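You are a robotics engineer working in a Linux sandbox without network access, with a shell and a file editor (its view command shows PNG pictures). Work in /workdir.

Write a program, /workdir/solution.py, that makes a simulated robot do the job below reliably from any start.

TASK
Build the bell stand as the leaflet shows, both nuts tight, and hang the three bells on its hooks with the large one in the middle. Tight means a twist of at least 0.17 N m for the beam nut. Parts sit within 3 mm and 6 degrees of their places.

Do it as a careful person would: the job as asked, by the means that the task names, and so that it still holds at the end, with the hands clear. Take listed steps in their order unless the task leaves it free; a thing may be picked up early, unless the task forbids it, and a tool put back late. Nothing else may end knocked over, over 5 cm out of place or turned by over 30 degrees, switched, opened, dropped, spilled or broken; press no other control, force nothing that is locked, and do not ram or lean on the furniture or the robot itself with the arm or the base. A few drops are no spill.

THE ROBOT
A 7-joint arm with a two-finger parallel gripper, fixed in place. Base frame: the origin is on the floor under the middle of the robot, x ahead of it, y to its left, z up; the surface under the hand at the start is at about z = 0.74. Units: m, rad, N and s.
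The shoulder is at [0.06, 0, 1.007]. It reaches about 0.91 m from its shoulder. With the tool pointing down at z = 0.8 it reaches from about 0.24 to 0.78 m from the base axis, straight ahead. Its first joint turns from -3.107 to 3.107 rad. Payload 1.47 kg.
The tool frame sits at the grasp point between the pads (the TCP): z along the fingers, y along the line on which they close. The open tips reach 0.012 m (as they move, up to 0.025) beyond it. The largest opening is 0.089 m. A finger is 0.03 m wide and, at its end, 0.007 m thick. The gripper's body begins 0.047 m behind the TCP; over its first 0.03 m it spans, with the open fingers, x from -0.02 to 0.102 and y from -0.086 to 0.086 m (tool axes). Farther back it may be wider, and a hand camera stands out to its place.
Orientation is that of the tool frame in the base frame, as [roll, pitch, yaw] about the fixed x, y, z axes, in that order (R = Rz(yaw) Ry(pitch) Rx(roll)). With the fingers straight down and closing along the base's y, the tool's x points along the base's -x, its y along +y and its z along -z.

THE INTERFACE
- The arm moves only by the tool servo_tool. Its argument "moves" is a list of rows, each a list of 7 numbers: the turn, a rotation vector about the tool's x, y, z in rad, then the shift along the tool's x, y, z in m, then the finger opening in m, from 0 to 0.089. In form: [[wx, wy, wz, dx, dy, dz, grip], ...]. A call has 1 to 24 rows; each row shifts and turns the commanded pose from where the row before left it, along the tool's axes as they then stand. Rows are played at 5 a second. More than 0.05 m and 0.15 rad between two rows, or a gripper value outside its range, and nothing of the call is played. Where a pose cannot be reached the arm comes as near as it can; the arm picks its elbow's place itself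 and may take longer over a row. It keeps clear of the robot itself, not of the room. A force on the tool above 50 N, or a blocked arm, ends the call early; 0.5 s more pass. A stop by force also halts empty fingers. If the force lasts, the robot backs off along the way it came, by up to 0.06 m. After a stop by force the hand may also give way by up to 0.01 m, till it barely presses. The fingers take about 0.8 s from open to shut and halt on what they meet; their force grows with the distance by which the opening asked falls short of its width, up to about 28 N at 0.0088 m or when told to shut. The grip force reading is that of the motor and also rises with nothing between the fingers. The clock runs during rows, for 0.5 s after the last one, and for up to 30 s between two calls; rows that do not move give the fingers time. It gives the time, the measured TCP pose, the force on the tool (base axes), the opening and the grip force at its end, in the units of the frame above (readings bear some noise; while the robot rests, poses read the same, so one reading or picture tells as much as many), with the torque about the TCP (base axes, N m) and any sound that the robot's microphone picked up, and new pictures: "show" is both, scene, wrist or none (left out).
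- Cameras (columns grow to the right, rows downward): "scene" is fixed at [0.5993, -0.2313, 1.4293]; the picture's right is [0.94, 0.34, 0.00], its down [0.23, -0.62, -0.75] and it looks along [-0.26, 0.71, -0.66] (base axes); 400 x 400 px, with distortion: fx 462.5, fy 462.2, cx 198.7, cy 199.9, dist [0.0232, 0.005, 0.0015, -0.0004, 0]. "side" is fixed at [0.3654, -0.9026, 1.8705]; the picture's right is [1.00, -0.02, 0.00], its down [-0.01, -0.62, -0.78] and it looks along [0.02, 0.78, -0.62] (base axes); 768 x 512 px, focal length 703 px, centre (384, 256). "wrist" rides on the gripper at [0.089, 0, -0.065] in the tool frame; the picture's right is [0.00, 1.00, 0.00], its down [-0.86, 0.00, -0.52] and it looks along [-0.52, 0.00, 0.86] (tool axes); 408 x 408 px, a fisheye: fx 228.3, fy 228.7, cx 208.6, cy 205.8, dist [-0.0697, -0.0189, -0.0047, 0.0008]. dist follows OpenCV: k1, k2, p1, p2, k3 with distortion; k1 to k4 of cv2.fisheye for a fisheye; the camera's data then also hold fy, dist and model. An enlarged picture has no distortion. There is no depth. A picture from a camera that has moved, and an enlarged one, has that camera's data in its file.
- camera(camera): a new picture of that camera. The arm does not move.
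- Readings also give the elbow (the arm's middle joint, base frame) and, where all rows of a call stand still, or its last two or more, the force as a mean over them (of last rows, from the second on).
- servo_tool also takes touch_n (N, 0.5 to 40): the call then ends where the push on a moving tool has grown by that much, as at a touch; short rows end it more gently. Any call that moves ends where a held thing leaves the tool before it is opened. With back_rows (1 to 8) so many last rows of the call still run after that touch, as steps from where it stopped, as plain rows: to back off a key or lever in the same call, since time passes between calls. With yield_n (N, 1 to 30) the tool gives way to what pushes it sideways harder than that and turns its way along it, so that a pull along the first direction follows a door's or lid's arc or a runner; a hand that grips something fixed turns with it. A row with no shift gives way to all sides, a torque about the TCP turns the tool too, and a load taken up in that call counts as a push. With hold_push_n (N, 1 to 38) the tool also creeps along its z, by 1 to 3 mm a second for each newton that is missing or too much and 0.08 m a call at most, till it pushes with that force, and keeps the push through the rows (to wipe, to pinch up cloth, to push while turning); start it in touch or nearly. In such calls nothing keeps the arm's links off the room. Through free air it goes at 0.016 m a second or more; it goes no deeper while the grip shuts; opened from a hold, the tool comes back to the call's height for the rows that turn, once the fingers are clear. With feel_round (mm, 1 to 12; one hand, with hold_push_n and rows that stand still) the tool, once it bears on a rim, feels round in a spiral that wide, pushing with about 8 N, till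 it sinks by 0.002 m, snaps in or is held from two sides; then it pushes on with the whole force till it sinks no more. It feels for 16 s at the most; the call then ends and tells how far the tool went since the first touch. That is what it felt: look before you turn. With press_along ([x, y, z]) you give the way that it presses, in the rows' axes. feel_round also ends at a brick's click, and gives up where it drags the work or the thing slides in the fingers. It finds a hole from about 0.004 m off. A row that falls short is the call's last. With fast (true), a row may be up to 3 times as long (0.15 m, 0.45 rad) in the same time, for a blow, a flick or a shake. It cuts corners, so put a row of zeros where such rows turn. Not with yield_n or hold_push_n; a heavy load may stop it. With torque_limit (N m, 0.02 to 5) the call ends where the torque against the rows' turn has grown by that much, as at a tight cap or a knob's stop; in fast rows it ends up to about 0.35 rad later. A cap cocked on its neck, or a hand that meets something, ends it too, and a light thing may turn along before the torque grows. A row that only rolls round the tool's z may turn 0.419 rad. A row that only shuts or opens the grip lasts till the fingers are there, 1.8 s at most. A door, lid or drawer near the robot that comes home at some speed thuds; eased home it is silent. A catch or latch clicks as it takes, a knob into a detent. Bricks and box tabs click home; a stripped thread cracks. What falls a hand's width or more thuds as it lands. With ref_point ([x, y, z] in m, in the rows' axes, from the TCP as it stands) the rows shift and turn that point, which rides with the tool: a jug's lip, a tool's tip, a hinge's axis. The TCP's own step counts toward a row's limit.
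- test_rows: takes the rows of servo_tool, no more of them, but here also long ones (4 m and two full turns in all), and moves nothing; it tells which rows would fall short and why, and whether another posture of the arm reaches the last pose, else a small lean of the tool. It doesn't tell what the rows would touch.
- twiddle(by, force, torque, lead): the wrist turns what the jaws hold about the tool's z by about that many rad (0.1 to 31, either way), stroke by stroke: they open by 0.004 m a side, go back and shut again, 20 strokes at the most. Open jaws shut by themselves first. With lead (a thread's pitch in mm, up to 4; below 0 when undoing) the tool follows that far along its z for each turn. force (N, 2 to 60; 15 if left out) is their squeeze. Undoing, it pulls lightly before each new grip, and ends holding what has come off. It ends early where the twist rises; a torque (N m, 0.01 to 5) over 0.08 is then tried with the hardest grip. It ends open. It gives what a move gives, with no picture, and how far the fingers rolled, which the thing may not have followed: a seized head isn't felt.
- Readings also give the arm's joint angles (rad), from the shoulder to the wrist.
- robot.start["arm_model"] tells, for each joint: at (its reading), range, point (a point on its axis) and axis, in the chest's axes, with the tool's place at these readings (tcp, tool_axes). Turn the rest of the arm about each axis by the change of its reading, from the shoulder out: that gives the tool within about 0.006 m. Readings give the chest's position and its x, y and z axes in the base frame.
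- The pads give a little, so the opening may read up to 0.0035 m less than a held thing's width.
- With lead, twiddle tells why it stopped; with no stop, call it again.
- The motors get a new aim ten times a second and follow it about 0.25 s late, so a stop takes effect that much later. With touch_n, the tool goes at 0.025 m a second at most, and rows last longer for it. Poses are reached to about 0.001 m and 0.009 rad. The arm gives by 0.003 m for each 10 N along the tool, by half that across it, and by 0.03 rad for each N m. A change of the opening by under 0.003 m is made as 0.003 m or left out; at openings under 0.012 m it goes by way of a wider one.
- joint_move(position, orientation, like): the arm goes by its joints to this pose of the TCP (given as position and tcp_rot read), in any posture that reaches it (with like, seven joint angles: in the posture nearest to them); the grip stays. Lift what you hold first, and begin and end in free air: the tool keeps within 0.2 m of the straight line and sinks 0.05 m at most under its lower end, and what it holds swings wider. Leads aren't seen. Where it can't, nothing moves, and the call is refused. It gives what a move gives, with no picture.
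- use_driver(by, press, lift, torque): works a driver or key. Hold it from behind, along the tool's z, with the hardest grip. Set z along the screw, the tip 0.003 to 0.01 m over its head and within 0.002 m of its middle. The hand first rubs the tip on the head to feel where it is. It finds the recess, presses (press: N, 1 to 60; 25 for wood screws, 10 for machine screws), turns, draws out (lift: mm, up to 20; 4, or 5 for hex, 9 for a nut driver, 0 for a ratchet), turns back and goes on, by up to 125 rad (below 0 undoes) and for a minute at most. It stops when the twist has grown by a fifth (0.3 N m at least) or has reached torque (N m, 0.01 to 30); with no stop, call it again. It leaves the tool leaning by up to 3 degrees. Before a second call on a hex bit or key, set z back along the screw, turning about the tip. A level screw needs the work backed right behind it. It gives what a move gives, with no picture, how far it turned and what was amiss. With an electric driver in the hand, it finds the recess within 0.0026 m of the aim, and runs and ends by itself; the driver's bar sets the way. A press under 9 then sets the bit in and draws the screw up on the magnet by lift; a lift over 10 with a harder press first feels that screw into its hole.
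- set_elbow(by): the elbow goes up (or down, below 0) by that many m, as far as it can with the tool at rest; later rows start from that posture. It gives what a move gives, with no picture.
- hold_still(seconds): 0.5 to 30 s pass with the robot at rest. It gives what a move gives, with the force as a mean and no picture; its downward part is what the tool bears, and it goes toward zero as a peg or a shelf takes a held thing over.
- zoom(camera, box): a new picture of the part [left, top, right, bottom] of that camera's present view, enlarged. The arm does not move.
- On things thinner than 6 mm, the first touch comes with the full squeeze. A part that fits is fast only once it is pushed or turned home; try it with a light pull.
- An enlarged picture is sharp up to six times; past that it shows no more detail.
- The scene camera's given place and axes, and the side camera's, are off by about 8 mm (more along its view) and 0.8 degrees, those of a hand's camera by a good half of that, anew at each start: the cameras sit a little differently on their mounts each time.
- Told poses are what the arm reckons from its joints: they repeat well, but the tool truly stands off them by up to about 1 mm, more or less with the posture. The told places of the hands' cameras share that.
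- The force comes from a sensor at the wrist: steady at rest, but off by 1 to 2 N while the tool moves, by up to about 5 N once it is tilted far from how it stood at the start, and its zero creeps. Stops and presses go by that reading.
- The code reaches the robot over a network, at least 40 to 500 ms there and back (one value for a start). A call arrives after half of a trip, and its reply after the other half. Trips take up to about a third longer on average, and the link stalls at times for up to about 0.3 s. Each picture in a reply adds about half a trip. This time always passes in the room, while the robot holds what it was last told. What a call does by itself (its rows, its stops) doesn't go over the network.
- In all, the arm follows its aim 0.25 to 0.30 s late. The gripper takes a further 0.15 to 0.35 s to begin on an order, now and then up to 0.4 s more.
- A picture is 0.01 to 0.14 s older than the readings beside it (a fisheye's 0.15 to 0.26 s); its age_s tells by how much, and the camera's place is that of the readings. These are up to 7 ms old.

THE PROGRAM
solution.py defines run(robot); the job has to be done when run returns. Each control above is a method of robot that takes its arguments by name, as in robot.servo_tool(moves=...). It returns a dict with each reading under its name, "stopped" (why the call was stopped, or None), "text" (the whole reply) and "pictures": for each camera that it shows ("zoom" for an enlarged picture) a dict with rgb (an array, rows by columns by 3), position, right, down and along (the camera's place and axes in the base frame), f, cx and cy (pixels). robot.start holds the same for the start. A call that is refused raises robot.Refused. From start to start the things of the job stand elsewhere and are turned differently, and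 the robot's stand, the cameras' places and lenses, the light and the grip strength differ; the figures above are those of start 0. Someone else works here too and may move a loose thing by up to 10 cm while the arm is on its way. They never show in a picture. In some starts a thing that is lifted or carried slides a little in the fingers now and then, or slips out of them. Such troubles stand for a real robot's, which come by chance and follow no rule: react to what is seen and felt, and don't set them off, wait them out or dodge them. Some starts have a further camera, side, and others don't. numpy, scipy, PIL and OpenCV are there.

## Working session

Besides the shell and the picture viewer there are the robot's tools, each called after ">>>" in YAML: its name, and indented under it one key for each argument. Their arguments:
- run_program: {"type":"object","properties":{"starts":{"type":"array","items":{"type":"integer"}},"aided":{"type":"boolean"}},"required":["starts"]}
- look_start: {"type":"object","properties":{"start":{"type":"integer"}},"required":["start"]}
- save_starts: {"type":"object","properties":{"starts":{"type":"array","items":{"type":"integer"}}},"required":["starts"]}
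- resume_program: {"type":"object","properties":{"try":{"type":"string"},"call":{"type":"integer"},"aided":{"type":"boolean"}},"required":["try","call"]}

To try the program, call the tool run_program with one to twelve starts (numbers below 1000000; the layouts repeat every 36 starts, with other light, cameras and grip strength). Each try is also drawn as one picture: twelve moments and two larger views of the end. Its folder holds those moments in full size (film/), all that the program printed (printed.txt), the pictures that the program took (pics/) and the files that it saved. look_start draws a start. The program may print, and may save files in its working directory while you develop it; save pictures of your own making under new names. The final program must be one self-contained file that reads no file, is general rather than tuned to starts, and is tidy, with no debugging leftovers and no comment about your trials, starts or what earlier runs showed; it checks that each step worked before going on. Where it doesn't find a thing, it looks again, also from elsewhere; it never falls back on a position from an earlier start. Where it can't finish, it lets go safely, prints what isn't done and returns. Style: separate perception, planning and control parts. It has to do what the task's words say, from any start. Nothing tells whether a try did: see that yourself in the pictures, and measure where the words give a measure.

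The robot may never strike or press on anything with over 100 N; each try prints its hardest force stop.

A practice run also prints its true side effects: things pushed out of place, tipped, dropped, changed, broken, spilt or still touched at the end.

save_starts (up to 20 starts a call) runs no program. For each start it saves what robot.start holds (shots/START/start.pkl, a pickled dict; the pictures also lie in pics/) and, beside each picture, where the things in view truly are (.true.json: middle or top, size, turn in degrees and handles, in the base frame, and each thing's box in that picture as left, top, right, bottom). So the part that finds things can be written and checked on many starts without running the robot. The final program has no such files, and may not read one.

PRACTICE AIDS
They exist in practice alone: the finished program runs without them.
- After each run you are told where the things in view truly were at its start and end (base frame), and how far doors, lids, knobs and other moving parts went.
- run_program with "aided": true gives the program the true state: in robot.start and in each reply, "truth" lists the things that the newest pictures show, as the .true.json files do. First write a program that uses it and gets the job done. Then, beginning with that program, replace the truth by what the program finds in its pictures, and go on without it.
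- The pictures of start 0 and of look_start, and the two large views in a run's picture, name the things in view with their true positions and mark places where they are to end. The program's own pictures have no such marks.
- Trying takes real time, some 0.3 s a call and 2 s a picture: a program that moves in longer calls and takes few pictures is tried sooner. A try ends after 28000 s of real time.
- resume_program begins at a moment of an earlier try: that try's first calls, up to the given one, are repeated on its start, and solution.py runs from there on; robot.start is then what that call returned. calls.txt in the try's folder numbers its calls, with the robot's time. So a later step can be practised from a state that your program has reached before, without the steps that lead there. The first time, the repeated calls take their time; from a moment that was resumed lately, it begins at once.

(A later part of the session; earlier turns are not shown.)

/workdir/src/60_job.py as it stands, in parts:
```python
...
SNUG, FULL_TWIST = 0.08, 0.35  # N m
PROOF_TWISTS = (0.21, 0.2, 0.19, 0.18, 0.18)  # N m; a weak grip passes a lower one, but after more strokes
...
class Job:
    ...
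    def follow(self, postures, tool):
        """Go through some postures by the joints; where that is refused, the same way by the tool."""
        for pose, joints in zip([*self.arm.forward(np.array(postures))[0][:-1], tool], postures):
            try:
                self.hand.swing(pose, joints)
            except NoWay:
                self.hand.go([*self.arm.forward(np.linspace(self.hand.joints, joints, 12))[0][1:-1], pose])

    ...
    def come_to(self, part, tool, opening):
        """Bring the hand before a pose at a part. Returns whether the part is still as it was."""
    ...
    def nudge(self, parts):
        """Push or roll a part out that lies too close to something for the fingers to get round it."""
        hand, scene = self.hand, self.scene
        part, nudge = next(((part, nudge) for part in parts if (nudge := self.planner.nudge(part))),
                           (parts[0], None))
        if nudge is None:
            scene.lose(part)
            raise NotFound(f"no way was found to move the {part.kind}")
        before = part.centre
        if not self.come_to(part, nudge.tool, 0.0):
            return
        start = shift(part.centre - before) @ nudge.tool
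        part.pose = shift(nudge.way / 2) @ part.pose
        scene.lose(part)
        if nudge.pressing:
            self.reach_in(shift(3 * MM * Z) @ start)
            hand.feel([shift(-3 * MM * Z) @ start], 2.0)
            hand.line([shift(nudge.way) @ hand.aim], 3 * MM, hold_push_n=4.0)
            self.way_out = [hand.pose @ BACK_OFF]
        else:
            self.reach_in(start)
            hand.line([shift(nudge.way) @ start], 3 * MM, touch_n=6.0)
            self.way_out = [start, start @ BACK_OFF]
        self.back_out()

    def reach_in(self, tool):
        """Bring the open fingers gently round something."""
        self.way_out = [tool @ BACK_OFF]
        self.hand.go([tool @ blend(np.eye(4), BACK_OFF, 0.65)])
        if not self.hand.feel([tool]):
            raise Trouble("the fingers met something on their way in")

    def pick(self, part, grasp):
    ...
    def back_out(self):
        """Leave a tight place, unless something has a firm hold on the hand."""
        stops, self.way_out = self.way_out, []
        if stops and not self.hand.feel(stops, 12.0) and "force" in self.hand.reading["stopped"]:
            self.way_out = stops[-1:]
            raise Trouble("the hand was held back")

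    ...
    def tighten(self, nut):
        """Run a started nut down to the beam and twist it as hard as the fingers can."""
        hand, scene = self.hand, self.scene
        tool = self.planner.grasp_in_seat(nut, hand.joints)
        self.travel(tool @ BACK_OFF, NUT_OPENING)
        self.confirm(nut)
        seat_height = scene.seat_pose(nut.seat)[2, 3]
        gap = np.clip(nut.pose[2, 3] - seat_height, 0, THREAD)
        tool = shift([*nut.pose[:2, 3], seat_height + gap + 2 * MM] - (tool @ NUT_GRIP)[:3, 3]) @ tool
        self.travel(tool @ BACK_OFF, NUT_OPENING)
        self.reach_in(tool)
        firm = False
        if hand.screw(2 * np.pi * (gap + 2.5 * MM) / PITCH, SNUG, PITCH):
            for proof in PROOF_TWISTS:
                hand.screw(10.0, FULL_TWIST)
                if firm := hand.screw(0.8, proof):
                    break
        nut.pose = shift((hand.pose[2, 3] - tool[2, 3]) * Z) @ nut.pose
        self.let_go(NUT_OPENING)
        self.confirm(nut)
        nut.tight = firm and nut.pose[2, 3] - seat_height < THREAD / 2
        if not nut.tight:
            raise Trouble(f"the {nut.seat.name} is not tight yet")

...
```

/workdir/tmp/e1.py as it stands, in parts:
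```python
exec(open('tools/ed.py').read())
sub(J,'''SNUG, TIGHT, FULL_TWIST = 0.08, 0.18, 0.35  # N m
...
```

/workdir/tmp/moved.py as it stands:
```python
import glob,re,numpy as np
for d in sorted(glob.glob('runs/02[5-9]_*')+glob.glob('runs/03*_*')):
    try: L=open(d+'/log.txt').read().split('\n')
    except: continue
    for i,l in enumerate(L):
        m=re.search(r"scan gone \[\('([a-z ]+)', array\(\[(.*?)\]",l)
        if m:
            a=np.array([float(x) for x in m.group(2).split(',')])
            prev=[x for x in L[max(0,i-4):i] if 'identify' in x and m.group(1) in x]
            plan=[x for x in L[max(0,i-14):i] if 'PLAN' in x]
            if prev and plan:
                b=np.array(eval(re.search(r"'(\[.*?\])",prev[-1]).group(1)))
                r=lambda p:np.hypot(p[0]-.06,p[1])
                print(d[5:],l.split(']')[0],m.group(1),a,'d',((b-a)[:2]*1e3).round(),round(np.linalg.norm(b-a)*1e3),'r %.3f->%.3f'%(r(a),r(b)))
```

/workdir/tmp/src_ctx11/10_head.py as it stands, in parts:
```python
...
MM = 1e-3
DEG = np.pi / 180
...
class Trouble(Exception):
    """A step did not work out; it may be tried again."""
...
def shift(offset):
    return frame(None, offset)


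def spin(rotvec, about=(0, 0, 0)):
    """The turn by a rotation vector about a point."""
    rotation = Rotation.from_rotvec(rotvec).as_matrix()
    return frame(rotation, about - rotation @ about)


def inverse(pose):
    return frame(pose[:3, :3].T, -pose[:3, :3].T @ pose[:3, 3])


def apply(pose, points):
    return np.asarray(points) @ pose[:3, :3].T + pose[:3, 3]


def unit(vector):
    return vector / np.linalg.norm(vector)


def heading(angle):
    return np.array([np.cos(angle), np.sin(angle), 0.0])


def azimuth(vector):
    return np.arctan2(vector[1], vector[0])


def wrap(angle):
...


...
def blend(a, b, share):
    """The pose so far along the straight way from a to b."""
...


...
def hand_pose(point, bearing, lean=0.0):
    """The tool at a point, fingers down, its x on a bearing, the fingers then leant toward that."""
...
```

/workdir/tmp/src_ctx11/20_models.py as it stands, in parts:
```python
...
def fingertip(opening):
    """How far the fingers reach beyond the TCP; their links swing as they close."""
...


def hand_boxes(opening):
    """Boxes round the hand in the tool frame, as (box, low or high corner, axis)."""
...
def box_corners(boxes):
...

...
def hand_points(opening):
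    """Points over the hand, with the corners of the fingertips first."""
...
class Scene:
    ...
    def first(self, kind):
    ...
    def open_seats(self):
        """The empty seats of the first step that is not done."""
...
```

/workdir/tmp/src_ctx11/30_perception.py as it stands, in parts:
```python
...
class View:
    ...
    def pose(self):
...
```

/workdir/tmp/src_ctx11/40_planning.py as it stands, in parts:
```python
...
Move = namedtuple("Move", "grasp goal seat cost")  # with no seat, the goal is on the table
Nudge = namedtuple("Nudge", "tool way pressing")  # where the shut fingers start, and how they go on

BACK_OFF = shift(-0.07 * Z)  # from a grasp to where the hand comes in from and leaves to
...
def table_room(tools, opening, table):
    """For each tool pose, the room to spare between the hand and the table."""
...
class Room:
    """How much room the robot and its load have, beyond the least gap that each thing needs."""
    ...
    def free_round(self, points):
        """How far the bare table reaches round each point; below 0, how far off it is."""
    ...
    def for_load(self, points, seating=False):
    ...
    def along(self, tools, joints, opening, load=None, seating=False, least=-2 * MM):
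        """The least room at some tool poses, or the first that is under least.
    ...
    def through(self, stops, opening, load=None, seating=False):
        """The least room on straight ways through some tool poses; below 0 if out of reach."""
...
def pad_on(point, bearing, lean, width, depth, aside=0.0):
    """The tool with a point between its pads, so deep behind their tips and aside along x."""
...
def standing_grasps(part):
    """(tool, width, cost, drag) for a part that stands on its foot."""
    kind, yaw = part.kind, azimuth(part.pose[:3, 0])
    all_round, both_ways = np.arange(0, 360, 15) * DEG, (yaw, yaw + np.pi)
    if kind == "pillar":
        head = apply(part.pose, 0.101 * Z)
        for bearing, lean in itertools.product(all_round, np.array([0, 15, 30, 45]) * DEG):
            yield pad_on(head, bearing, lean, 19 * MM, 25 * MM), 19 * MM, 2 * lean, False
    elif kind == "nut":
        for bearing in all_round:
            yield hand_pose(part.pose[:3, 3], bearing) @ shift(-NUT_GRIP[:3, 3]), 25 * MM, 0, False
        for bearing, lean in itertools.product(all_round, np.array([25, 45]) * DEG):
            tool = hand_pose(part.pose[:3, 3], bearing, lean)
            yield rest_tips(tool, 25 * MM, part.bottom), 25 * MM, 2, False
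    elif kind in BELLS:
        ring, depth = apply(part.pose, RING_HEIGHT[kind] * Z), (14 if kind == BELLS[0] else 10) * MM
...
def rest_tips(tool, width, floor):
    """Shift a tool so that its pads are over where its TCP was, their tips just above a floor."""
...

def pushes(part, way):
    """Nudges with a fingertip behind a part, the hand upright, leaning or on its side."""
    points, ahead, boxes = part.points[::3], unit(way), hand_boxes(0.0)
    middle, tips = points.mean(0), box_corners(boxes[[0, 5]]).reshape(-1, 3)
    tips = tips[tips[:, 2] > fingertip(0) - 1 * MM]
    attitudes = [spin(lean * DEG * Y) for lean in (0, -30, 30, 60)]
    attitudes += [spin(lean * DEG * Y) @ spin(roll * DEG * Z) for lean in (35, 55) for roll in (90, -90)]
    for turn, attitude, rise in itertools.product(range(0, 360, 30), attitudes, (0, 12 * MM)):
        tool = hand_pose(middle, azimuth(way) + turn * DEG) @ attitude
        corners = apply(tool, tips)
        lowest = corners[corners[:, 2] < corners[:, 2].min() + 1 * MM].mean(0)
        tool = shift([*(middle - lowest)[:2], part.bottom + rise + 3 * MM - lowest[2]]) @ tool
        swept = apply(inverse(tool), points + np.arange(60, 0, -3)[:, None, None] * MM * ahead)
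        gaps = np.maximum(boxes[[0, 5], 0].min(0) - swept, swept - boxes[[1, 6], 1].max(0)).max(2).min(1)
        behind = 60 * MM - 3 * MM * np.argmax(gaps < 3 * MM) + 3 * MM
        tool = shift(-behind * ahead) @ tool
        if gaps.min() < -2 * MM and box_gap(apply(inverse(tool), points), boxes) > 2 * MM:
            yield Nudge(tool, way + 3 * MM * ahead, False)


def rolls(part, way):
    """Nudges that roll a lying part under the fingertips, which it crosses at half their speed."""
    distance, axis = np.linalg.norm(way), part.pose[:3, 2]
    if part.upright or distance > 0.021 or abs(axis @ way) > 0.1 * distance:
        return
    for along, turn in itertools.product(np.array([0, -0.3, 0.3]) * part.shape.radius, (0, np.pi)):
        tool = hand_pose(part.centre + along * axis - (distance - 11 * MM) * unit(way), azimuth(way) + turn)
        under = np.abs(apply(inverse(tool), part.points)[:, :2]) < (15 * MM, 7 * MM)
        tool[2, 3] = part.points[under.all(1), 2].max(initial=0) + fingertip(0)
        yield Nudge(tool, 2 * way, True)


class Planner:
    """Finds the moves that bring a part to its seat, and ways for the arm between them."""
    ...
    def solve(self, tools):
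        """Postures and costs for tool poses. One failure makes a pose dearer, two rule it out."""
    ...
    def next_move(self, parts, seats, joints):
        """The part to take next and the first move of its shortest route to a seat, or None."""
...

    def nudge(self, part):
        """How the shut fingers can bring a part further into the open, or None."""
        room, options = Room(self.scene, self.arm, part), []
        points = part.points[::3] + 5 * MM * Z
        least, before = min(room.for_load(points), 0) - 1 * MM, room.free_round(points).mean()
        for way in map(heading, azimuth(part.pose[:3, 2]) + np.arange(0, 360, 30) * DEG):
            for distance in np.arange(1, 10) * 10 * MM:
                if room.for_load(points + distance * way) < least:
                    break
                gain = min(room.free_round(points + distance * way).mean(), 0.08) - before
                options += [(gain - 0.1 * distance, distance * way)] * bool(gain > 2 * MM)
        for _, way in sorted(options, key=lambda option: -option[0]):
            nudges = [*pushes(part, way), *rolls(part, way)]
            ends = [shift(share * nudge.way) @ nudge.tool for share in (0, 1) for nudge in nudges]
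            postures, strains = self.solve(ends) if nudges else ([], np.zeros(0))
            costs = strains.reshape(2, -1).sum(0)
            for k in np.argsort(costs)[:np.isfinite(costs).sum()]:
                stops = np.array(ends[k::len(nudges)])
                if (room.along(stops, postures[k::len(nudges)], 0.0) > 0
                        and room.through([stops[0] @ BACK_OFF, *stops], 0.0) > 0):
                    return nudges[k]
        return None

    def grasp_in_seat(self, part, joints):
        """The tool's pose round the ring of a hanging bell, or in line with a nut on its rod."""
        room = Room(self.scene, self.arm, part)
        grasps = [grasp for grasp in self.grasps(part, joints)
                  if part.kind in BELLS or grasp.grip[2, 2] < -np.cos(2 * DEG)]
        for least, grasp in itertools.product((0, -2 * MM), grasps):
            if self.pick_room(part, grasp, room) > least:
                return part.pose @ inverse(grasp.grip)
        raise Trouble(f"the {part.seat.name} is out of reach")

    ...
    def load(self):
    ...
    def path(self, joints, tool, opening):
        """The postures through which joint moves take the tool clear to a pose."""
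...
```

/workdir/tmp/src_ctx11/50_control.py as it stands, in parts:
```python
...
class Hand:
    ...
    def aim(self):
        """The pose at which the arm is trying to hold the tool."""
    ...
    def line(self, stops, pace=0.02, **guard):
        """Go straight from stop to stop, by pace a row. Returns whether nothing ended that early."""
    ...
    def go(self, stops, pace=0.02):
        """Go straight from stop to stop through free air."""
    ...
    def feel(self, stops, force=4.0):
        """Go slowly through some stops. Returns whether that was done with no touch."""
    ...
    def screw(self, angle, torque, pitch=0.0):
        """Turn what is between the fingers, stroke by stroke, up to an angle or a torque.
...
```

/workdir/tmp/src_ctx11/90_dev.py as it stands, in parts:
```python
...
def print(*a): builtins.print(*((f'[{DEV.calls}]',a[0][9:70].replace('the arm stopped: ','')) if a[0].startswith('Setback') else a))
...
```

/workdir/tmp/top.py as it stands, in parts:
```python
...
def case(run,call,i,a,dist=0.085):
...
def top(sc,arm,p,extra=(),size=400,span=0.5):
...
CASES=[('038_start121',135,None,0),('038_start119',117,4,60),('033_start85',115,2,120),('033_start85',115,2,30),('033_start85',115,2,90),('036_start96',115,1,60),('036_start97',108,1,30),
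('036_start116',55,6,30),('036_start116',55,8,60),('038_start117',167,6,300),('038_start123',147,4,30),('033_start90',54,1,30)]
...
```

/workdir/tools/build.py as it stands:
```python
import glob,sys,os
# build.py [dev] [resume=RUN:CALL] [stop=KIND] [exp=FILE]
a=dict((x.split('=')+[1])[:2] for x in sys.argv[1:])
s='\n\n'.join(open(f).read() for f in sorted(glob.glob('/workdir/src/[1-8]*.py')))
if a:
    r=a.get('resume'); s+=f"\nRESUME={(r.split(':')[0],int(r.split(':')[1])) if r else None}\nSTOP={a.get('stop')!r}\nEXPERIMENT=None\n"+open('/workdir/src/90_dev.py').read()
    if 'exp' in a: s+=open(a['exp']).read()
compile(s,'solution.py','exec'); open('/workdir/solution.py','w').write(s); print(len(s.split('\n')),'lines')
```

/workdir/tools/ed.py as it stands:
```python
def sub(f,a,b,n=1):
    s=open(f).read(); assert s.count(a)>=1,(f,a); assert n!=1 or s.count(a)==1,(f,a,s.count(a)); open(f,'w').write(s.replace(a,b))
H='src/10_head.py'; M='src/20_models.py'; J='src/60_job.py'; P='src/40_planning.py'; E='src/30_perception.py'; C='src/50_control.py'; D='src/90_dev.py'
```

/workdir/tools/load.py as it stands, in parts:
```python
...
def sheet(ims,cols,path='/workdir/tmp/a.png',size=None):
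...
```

View /workdir/tmp/a.png

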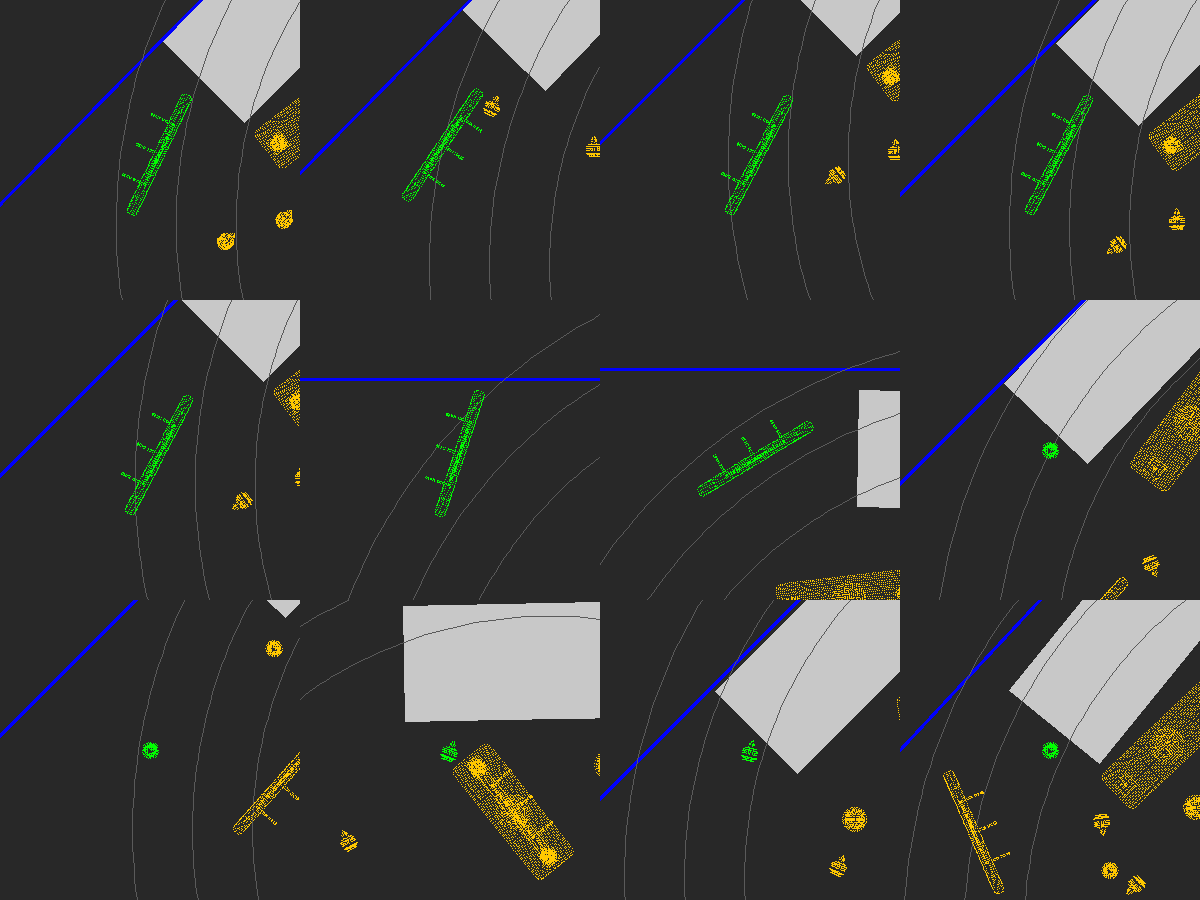

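```bash
cd /workdir && cat > tmp/e2.py <<'EOF'
exec(open('tools/ed.py').read())
sub(P,'''Nudge = namedtuple("Nudge", "tool way pressing")  # where the shut fingers start, and how they go on
''','''# Where the shut fingers start, how they go on, and from how high they come down to the start.
Nudge = namedtuple("Nudge", "tool way pressing rise", defaults=[0.0])
''')
sub(P,'''np.array([0, 15, 30, 45]) * DEG):
            yield pad_on(head''','''np.array([0, 15, 30, 45, 60]) * DEG):
            yield pad_on(head''')
sub(P,'''def pushes(part, way):
    """Nudges with a fingertip behind a part, the hand upright, leaning or on its side."""
    points, ahead, boxes = part.points[::3], unit(way), hand_boxes(0.0)
    middle, tips = points.mean(0), box_corners(boxes[[0, 5]]).reshape(-1, 3)
    tips = tips[tips[:, 2] > fingertip(0) - 1 * MM]
    attitudes = [spin(lean * DEG * Y) for lean in (0, -30, 30, 60)]
''','''def leverage(part, way):
    """The spots at which a part can be pushed one way, and what share of the push its points follow.

    The beam can also be swung round by an end.
    """
    local = part.shape.points[::3]
    yield part.points.mean(0), np.ones((len(local), 1))
    if part.kind == "beam" and abs(part.pose[:3, 0] @ way) < 0.6:
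        for end in (-1, 1):
            yield apply(part.pose, end * 90 * MM * X), (end * local[:, :1] + 50 * MM) / (140 * MM)


def pushes(part, spot, way):
    """Nudges with a fingertip behind a spot of a part, the hand upright, leaning or on its side."""
    points, ahead, boxes = part.points[::3], unit(way), hand_boxes(0.0)
    tips = box_corners(boxes[[0, 5]]).reshape(-1, 3)
    tips = tips[tips[:, 2] > fingertip(0) - 1 * MM]
    attitudes = [spin(lean * DEG * Y) for lean in (0, -30, 30, 45, 60)]
''')
sub(P,'''        tool = hand_pose(middle, azimuth(way) + turn * DEG) @ attitude
''','''        tool = hand_pose(spot, azimuth(way) + turn * DEG) @ attitude
''')
sub(P,'''shift([*(middle - lowest)[:2], part''','''shift([*(spot - lowest)[:2], part''')
sub(P,'''.max(initial=0) + fingertip(0)
        yield Nudge''','''.max(initial=0) + fingertip(0) + 3 * MM
        yield Nudge''')
a=open(P).read(); i=a.index('    def nudge(self, part):'); j=a.index('    def grasp_in_seat')
open(P,'w').write(a[:i]+'''    def shoves(self, part, room):
        """(spot, way) for the pushes that bring a part into the open or nearer, the best first."""
        def ease(points):
            reach = np.linalg.norm((points - self.arm.shoulder)[:, :2], axis=1).min()
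            return min(room.free_round(points).mean(), 0.08) - max(reach - 0.7, 0)

        points, options = part.points[::3] + 5 * MM * Z, []
        least = min(room.for_load(points), 0) - 1 * MM
        for way in map(heading, azimuth(part.pose[:3, 2]) + np.arange(0, 360, 30) * DEG):
            for spot, shares in leverage(part, way):
                for distance in np.arange(1, 10) * 10 * MM:
                    moved = points + shares * distance * way
                    if room.for_load(moved) < least:
                        break
                    if (gain := ease(moved) - ease(points)) > 2 * MM:
                        options.append((gain - 0.1 * distance, spot, distance * way))
        return [option[1:] for option in sorted(options, key=lambda option: -option[0])]

    def nudge(self, part):
        """How the shut fingers can bring a part further into the open, or None."""
        room, with_part = Room(self.scene, self.arm, part), Room(self.scene, self.arm)
        for spot, way in self.shoves(part, room):
            nudges = [*pushes(part, spot, way), *rolls(part, way)]
            ends = [shift(share * nudge.way) @ nudge.tool for share in (0, 1) for nudge in nudges]
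            postures, strains = self.solve(ends) if nudges else ([], np.zeros(0))
            costs = strains.reshape(2, -1).sum(0)
            for k in np.argsort(costs)[:np.isfinite(costs).sum()]:
                start, end = stops = np.array(ends[k::len(nudges)])
                if room.along(stops, postures[k::len(nudges)], 0.0) < 0:
                    continue
                for rise in (0, np.ptp(part.points[:, 2]) + 5 * MM):
                    above = shift(rise * Z) @ start
                    if (room.through([above @ BACK_OFF, above, start, end], 0.0) > 0
                            and with_part.through([above @ BACK_OFF, above, start], 0.0) > -1.5 * MM):
                        return nudges[k]._replace(rise=rise)
        return None

'''+a[j:])
sub(J,'''        """Push or roll a part out that lies too close to something for the fingers to get round it."""''',
'''        """Push or roll a part out that is too close to something, or too far off, for a grasp."""''')
sub(J,'''        before = part.centre
        if not self.come_to(part, nudge.tool, 0.0):
            return
''','''        before, raised = part.centre, shift(nudge.rise * Z)
        if not self.come_to(part, raised @ nudge.tool, 0.0):
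            return
        self.planner.attempt = nudge.tool
''')
sub(J,'''        if nudge.pressing:
            self.reach_in(shift(3 * MM * Z) @ start)
            hand.feel([shift(-3 * MM * Z) @ start], 2.0)
            hand.line([shift(nudge.way) @ hand.aim], 3 * MM, hold_push_n=4.0)
            self.way_out = [hand.pose @ BACK_OFF]
        else:
            self.reach_in(start)
            hand.line([shift(nudge.way) @ start], 3 * MM, touch_n=6.0)
            self.way_out = [start, start @ BACK_OFF]
        self.back_out()

    def reach_in(self, tool):
        """Bring the open fingers gently round something."""
        self.way_out = [tool @ BACK_OFF]
        self.hand.go([tool @ blend(np.eye(4), BACK_OFF, 0.65)])
        if not self.hand.feel([tool]):
            raise Trouble("the fingers met something on their way in")
''','''        self.reach_in(raised @ start, start)
        if nudge.pressing:
            hand.feel([shift(-6 * MM * Z) @ start], 2.0)
            hand.line([shift(nudge.way) @ hand.aim], 3 * MM, hold_push_n=4.0)
            self.way_out = [hand.pose @ BACK_OFF]
        else:
            hand.line([shift(nudge.way) @ start], 3 * MM, touch_n=6.0)
        self.back_out()

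    def reach_in(self, *stops):
        """Bring the fingers gently to something: along the tool to the first stop, and on from there."""
        self.way_out = [stops[0] @ BACK_OFF]
        self.hand.go([stops[0] @ blend(np.eye(4), BACK_OFF, 0.65)])
        for stop in stops:
            if not self.hand.feel([stop]):
                raise Trouble("the fingers met something on their way in")
            self.way_out.insert(0, stop)
''')
sub(J,'''            for proof in PROOF_TWISTS:
                hand.screw(10.0, FULL_TWIST)
''','''            for proof in PROOF_TWISTS:
                hand.feel([shift((tool[2, 3] - gap - hand.aim[2, 3]) * Z) @ hand.aim])  # clear of the beam
                hand.screw(10.0, FULL_TWIST)
''')
EOF
python3 tmp/e2.py && cat > tmp/t9.py <<'EOF'
exec(open('/workdir/tmp/top.py').read().split("if __name__=='__main__' and")[0])
ims=[]
for c in CASES:
    sc,arm,p,s=case(*c); pl=Planner(sc,arm); t=time.time(); out=[]; extra=[]
    for k in range(4):
        m=pl.next_move([p],sc.open_seats(),s['joints'])
        if m: out.append('plan drag=%s'%m[1].grasp.drag); break
        n=pl.nudge(p)
        if not n: out.append('NONE'); break
        pl.path(s['joints'],shift(n.rise*Z)@n.tool@BACK_OFF,0.0)
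        lean=np.degrees(np.arccos(-n.tool[2,2])); x=apply(inverse(p.pose),apply(n.tool,0.025*Z))[0]
        out.append(f'nudge {(n.way*1e3).round()} rise {n.rise:.3f} lean {lean:.0f} x {x*1e3:.0f}')
        if k==0: ims.append(top(sc,arm,p,[apply(n.tool,hand_points(0.0))],size=300))
        if p.kind=='beam' and abs(x)>0.06:
            piv=apply(p.pose,-np.sign(x)*0.05*X); spot=apply(p.pose,np.sign(x)*0.09*X)
            p.pose=spin(wrap(azimuth(spot+n.way-piv)-azimuth(spot-piv))*Z,piv)@p.pose
        else: p.pose=shift(n.way/(1+n.pressing))@p.pose
    print(c,p.kind,out,f'{time.time()-t:.0f}s',flush=True)
sheet(ims,4)
EOF
OPENBLAS_NUM_THREADS=1 python3 tmp/t9.py
```

```text
('038_start121', 135, None, 0) beam ['nudge [ 13. -30.   0.] rise 0.000 lean 60 x 26', 'nudge [-63.   7.   0.] rise 0.000 lean 30 x -31', 'plan drag=True'] 12s
('038_start119', 117, 4, 60) beam ['NONE'] 11s
('033_start85', 115, 2, 120) beam ['NONE'] 21s
('033_start85', 115, 2, 30) beam ['NONE'] 11s
('033_start85', 115, 2, 90) beam ['NONE'] 21s
('036_start96', 115, 1, 60) beam ['NONE'] 16s
('036_start97', 108, 1, 30) beam ['NONE'] 23s
('036_start116', 55, 6, 30) pillar ['NONE'] 6s
('036_start116', 55, 8, 60) pillar ['plan drag=False'] 0s
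('038_start117', 167, 6, 300) nut ['nudge [-59.  72.   0.] rise 0.000 lean 30 x 2', 'plan drag=False'] 3s
('038_start123', 147, 4, 30) nut ['nudge [-9. -9.  0.] rise 0.000 lean 60 x -16', 'NONE'] 7s
('033_start90', 54, 1, 30) pillar ['nudge [ -1. -13.   0.] rise 0.000 lean 60 x 11', 'NONE'] 16s
```

View /workdir/tmp/a.png

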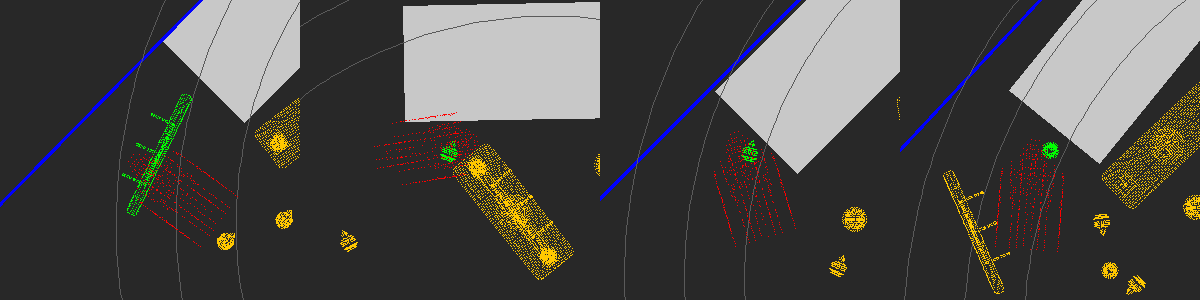

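```bash
cd /workdir && cat > tmp/t10.py <<'EOF'
exec(open('/workdir/tmp/top.py').read().split("if __name__=='__main__' and")[0])
for c in [CASES[2],CASES[6]]:
    sc,arm,p,s=case(*c); pl=Planner(sc,arm); room=Room(sc,arm,p); wp=Room(sc,arm); seen=set()
    for spot,way in pl.shoves(p,room):
        x=round(apply(inverse(p.pose),spot)[0]*1e3); key=(x,round(azimuth(way)/DEG))
        if key in seen or abs(x)<50: continue
        seen.add(key)
        ns=list(pushes(p,spot,way))
        if not ns: print(key,'no pushes'); continue
        q,st=arm.solve([n.tool for n in ns]); ok=np.flatnonzero(st<np.inf)
        print(key,round(np.linalg.norm(way)*1e3),len(ns),'reach',len(ok),[(round(np.degrees(np.arccos(-ns[k].tool[2,2]))),round(room.along(ns[k].tool[None],q[[k]],0.0)*1e3,1),round(table_room(ns[k].tool[None],0.0,sc.table)[0]*1e3,1)) for k in ok][:8], 'rmin',round(min(np.linalg.norm((n.tool[:3,3]-.22*n.tool[:3,2]-arm.shoulder)) for n in ns),3))
for lean in (30,45,55,60,65,70):
    rs=np.arange(.7,.95,.005); t=[rest_tips(hand_pose(arm.shoulder*(1,1,0)+r*heading(1.2)+.74*Z,1.2,lean*DEG),0.0,.74) for r in rs]; q,st=arm.solve(t); k=np.flatnonzero(st<np.inf)[-1]
    print(lean,rs[k].round(3),q[k].round(2),st[k].round(2),table_room(t[k][None],0.0,.74).round(4),np.linalg.norm((t[k][:3,3]-.22*t[k][:3,2]-arm.shoulder)).round(3))
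print(pickle.load(open('/workdir/runs/038_start121/dbg/start.pkl','rb'))['arm_model']['range'])
EOF
OPENBLAS_NUM_THREADS=1 python3 tmp/t10.py; grep -E "^\[(13[6-9]|14[0-4]) " runs/038_start121/log.txt | cut -c1-300
```

```text
(-90, -103) 90 2 reach 0 [] rmin 0.756
(-90, -133) 90 2 reach 1 [(55, np.float64(-33.9), np.float64(2.0))] rmin 0.68
(90, -103) 90 2 reach 0 [] rmin 0.916
(90, 47) 20 2 reach 0 [] rmin 1.036
(90, 77) 40 1 reach 0 [] rmin 1.025
(-90, -144) 90 2 reach 0 [] rmin 0.826
(-90, -174) 90 2 reach 0 [] rmin 0.743
(90, -144) 90 2 reach 0 [] rmin 0.833
(90, -114) 90 2 reach 0 [] rmin 0.748
(90, -174) 90 2 reach 0 [] rmin 0.919
(-90, -114) 60 1 reach 0 [] rmin 0.914
(90, 6) 40 2 reach 0 [] rmin 0.96
(90, 36) 80 2 reach 0 [] rmin 0.871
30 0.83 [ 1.2   1.36  0.    0.63 -0.    0.62 -0.  ] 2.2 [0.0005] 0.722
45 0.865 [ 1.2   1.41  0.    0.71  0.    0.24 -0.  ] 1.34 [0.0005] 0.708
55 0.88 [ 1.2   1.5   0.    0.67  0.    0.02 -0.  ] 3.66 [0.0005] 0.698
60 0.87 [ 1.2   1.44  0.    0.86 -0.   -0.2   0.  ] 3.1 [0.0005] 0.679
65 0.88 [ 1.2   1.57  0.    0.68 -0.   -0.24  0.  ] 3.13 [-0.0017] 0.681
70 0.875 [ 1.2   1.6   0.    0.69 -0.   -0.37  0.  ] 2.06 [-0.0105] 0.672
[[-3.05433, 3.05433], [-2.02458, 2.05949], [-3.05433, 3.05433], [-0.05236, 3.15905], [-3.05433, 3.05433], [-1.65806, 3.10669], [-3.05433, 3.05433]]
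[136 234s]   servo_tool 3  [0.1206, 0.7365, 0.9532] F [-0.14, 0.02, 0.62] T [-0.05, 0.04, -0.03] w 0.0 22.0 q  
[137 236s]   joint_move   [0.1189, 0.8041, 0.8156] F [-0.2, -0.3, 0.2] T [-0.01, 0.05, -0.02] w 0.0 21.8 q [1.41, 1.07, 0.29, 1.17, -1.8, 0.67, 1.93] 
[139 237s] scan gone [] missing [] 0.1s
[140 237s] fit beam   [  0.95 216.  ]  moved [ 0.1 -0.  -0.1] [ 0.  0. -0.] [0.1831, 0.8429, 0.7615] yaw 154.4 tilt 0.0 ERR [-1.9, -1.1, -0.5] true yaw 154.0 tilt 0
[141 239s]   servo_tool 2  [0.1309, 0.8211, 0.803] F [0.2, 0.0, 0.6] T [-0.06, 0.1, 0.0] w 0.0 21.6 q  
[142 241s]   servo_tool 10 {'touch_n': 4.0} [0.1385, 0.8312, 0.7946] F [-0.5, -0.7, 0.6] T [-0.11, 0.1, -0.05] w 0.0 21.5 q  stopped in row 5: the force on the tool changed by as much as was asked; the commanded pose now lies on the row's line, as far along as the tool got
[142 241s] raise the fingers met something on their way in
[144 245s]   servo_tool 8 {'touch_n': 12.0} [0.1181, 0.8033, 0.8155] F [0.1, 0.0, 0.4] T [-0.05, 0.07, -0.01] w 0.0 21.9 q  
[144 245s] STEP  ['beam']
```

```bash
cd /workdir && cat > tmp/e3.py <<'EOF'
exec(open('tools/ed.py').read())
sub(P,'''    tips = tips[tips[:, 2] > fingertip(0) - 1 * MM]
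    attitudes''','''    tips = tips[tips[:, 2] > fingertip(0) - 1 * MM]
    low, high = (bound(boxes[[0, 1, 5, 6]], axis=(0, 1)) for bound in (np.min, np.max))
    attitudes''')
sub(P,'''        gaps = np.maximum(boxes[[0, 5], 0].min(0) - swept, swept - boxes[[1, 6], 1].max(0)).max(2).min(1)
''','''        gaps = np.maximum(low - swept, swept - high).max(2).min(1)
''')
EOF
python3 tmp/e3.py; export OPENBLAS_NUM_THREADS=1; python3 tmp/t10.py | head -14 | cut -c1-250 | sed 's/np.float64//g' & python3 tmp/t9.py > tmp/o9.txt; wait; cat tmp/o9.txt
```

```text
(-90, -103) 90 92 reach 8 [(45, 30.0, (2.0)), (60, (21.5), (2.0)), (45, (-28.4), (2.0)), (60, (-37.1), (2.0)), (35, (-3.8), (2.0)), (35, (-3.8), np.fl
(-90, -133) 90 97 reach 12 [(45, 30.0, (2.0)), (60, (25.1), (2.0)), (30, (6.4), (2.0)), (45, (-32.8), (2.0)), (60, (-38.5), (2.0)), (35, (-12.9), np.f
(90, -103) 90 95 reach 0 [] rmin 0.741
(90, 47) 20 97 reach 2 [(55, (23.8), (2.0)), (55, (23.8), (2.0))] rmin 0.688
(90, 77) 40 93 reach 3 [(60, (29.9), (2.0)), (55, 30.0, (2.0)), (45, 30.0, (2.0))] rmin 0.684
(-90, -144) 90 92 reach 2 [(60, (-8.6), (1.9)), (45, (-17.2), (1.9))] rmin 0.679
(-90, -174) 90 97 reach 3 [(60, (-15.0), (1.9)), (45, (-26.5), (1.9)), (60, (-35.5), (1.9))] rmin 0.68
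(90, -144) 90 91 reach 0 [] rmin 0.686
(90, -114) 90 97 reach 0 [] rmin 0.69
(90, -174) 90 86 reach 0 [] rmin 0.711
(-90, -114) 60 66 reach 0 [] rmin 0.698
(90, 6) 40 97 reach 15 [(45, (-17.6), (1.9)), (60, (-23.7), (1.9)), (55, (-26.2), (1.9)), (30, (-14.3), (1.9)), (45, (-43.2), (1.9)), (60, (
(90, 36) 80 91 reach 17 [(30, (-13.1), (1.9)), (45, (-35.3), (1.9)), (60, (-54.0), (1.9)), (35, (-35.1), (1.9)), (35, (-35.0), (1.9)), (30, 
30 0.83 [ 1.2   1.36  0.    0.63 -0.    0.62 -0.  ] 2.2 [0.0005] 0.722
('038_start121', 135, None, 0) beam ['nudge [ 13. -30.   0.] rise 0.000 lean 60 x 26', 'nudge [-63.   7.   0.] rise 0.000 lean 30 x -31', 'plan drag=True'] 12s
('038_start119', 117, 4, 60) beam ['NONE'] 12s
('033_start85', 115, 2, 120) beam ['nudge [-21. -91.   0.] rise 0.000 lean 45 x -87', 'plan drag=False'] 2s
('033_start85', 115, 2, 30) beam ['NONE'] 12s
('033_start85', 115, 2, 90) beam ['nudge [-64. -68.   0.] rise 0.000 lean 60 x -101', 'plan drag=False'] 4s
('036_start96', 115, 1, 60) beam ['nudge [-17. -91.   0.] rise 0.000 lean 45 x 94', 'plan drag=False'] 2s
('036_start97', 108, 1, 30) beam ['nudge [-30.  13.   0.] rise 0.000 lean 45 x -26', 'nudge [-75. -55.   0.] rise 0.000 lean 45 x -92', 'plan drag=False'] 20s
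('036_start116', 55, 6, 30) pillar ['NONE'] 7s
('036_start116', 55, 8, 60) pillar ['plan drag=False'] 0s
('038_start117', 167, 6, 300) nut ['nudge [-59.  72.   0.] rise 0.000 lean 30 x -10', 'plan drag=False'] 4s
('038_start123', 147, 4, 30) nut ['nudge [-9. -9.  0.] rise 0.000 lean 60 x -16', 'nudge [-64. -68.   0.] rise 0.000 lean 35 x -7', 'plan drag=False'] 9s
('033_start90', 54, 1, 30) pillar ['nudge [ -1. -13.   0.] rise 0.000 lean 55 x 8', 'NONE'] 17s
```

View /workdir/tmp/a.png

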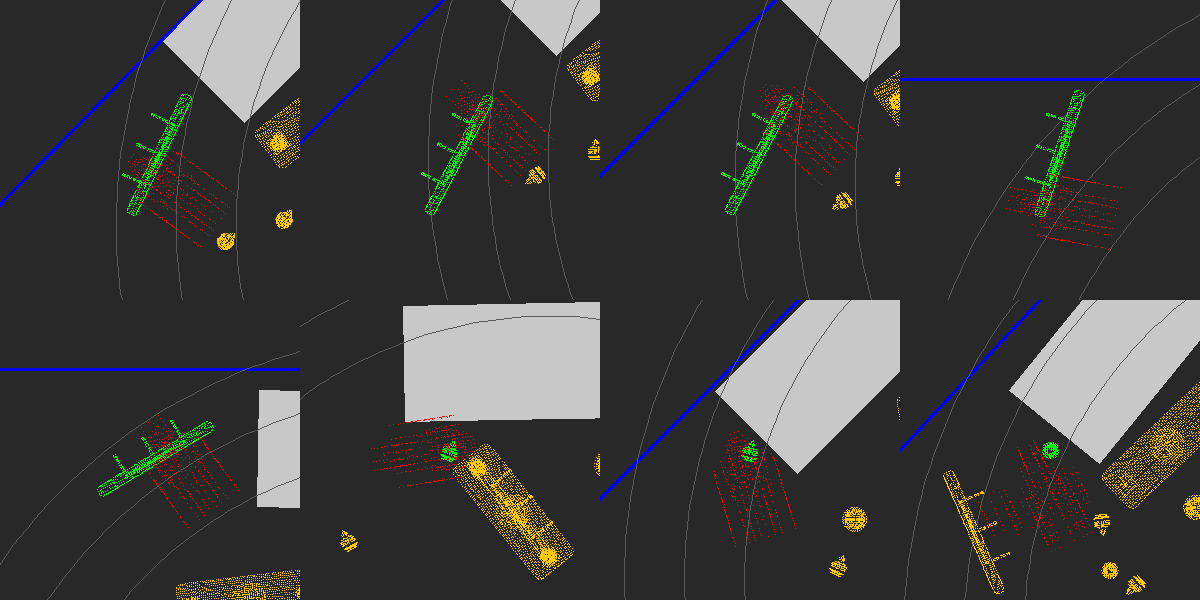

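```bash
cd /workdir && cat > tmp/e4.py <<'EOF'
exec(open('tools/ed.py').read())
sub(P,'''for rise in (0, np.ptp(part.points[:, 2]) + 5 * MM):''','''for rise in (np.ptp(part.points[:, 2]), 0):''')
sub(J,'''        self.reach_in(raised @ start, start)
        if nudge.pressing:
            hand.feel([shift(-6 * MM * Z) @ start], 2.0)
            hand.line([shift(nudge.way) @ hand.aim], 3 * MM, hold_push_n=4.0)
            self.way_out = [hand.pose @ BACK_OFF]
        else:
            hand.line([shift(nudge.way) @ start], 3 * MM, touch_n=6.0)
        self.back_out()

    def reach_in(self, *stops):
        """Bring the fingers gently to something: along the tool to the first stop, and on from there."""
        self.way_out = [stops[0] @ BACK_OFF]
        self.hand.go([stops[0] @ blend(np.eye(4), BACK_OFF, 0.65)])
        for stop in stops:
            if not self.hand.feel([stop]):
                raise Trouble("the fingers met something on their way in")
            self.way_out.insert(0, stop)
''','''        self.reach_in(raised @ start)
        self.way_out.insert(0, raised @ start)
        if nudge.pressing:
            hand.feel([shift(-6 * MM * Z) @ start], 2.0)
            hand.line([shift(nudge.way) @ hand.aim], 3 * MM, hold_push_n=4.0)
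            self.way_out = [hand.pose @ BACK_OFF]
        else:
            hand.feel([start], 3.0)
            self.way_out.insert(0, hand.aim)
            hand.line([shift(nudge.way) @ hand.aim], 3 * MM, touch_n=6.0)
        self.back_out()

    def reach_in(self, tool):
        """Bring the open fingers gently round something."""
        self.way_out = [tool @ BACK_OFF]
        self.hand.go([tool @ blend(np.eye(4), BACK_OFF, 0.65)])
        if not self.hand.feel([tool]):
            raise Trouble("the fingers met something on their way in")
''')
EOF
python3 tmp/e4.py; cut -c1-120 runs/038_start121/calls.txt | sed -n '112,124p'; python3 tools/build.py dev resume=038_start121:135 stop=nut
```

```text
112 177.2 s servo_tool
113 181.0 s servo_tool
114 182.3 s hold_still
115 182.6 s zoom
116 185.0 s servo_tool
117 187.9 s joint_move
118 190.6 s joint_move
119 192.0 s joint_move
120 193.2 s hold_still
121 193.5 s camera
122 194.0 s zoom
123 204.1 s joint_move
124 206.3 s servo_tool
2835 lines
```

>>> resume_program:
  try: "038_start121"
  call: 135
  aided: true

```text
start 121: the program ran to its end; ended at 682 s after 205 calls; force stops 0; side effects: none; picture: runs/039_start121/film.png
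truly, at the start (base frame, m): bell stand base middle [0.255, 0.555, 0.813], turned 127.0 degrees; hook beam middle [0.117, 0.79, 0.762], turned 153.0 degrees; brass pillar middle [0.128, 0.502, 0.792], turned 22.0 degrees; brass pillar middle [0.045, 0.535, 0.792], turned 41.0 degrees; small bell middle [0.252, 0.362, 0.77], turned -90.0 degrees; large bell middle [0.469, 0.343, 0.775], turned 154.0 degrees; small bell middle [0.204, 0.439, 0.77], turned 94.0 degrees; beam nut middle [0.029, 0.724, 0.752], turned 128.0 degrees; beam nut middle [0.075, 0.621, 0.752], turned 2.0 degrees
truly, at the end (base frame, m): bell stand base middle [0.255, 0.555, 0.813], turned 127.0 degrees; hook beam middle [0.242, 0.545, 0.89], turned -53.0 degrees; brass pillar middle [0.312, 0.479, 0.816], turned 60.0 degrees; brass pillar middle [0.197, 0.63, 0.816], turned 49.0 degrees; small bell middle [0.252, 0.362, 0.77], turned -90.0 degrees; large bell middle [0.469, 0.343, 0.775], turned 154.0 degrees; small bell middle [0.204, 0.439, 0.77], turned 94.0 degrees; beam nut middle [0.029, 0.724, 0.752], turned 128.0 degrees; beam nut middle [0.075, 0.621, 0.752], turned 2.0 degrees; bell stand leaflet middle [0.448, 0.604, 0.873], turned -45.0 degrees
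truly, parts that move: light switch rocker turns from -7 (shut) to 7 (open) degrees: 7 at the start, 7 to 7 on the way, 7 at the end
nudge ([13.0, -30.0, 0.0], False)
[175] ex beam 0.98 [238, -112, 22] 0
nudge ([-73.0, 6.0, 0.0], False)
[215] ex beam 0.97 [238, -95, 22] 0
nudge ([-61.0, -56.0, 0.0], False)
[254] ex beam 0.98 [239, -91, 22] 0
nudge ([-12.0, -92.0, 0.0], False)
[295] ex beam 0.97 [215, -56, 22] 0
```

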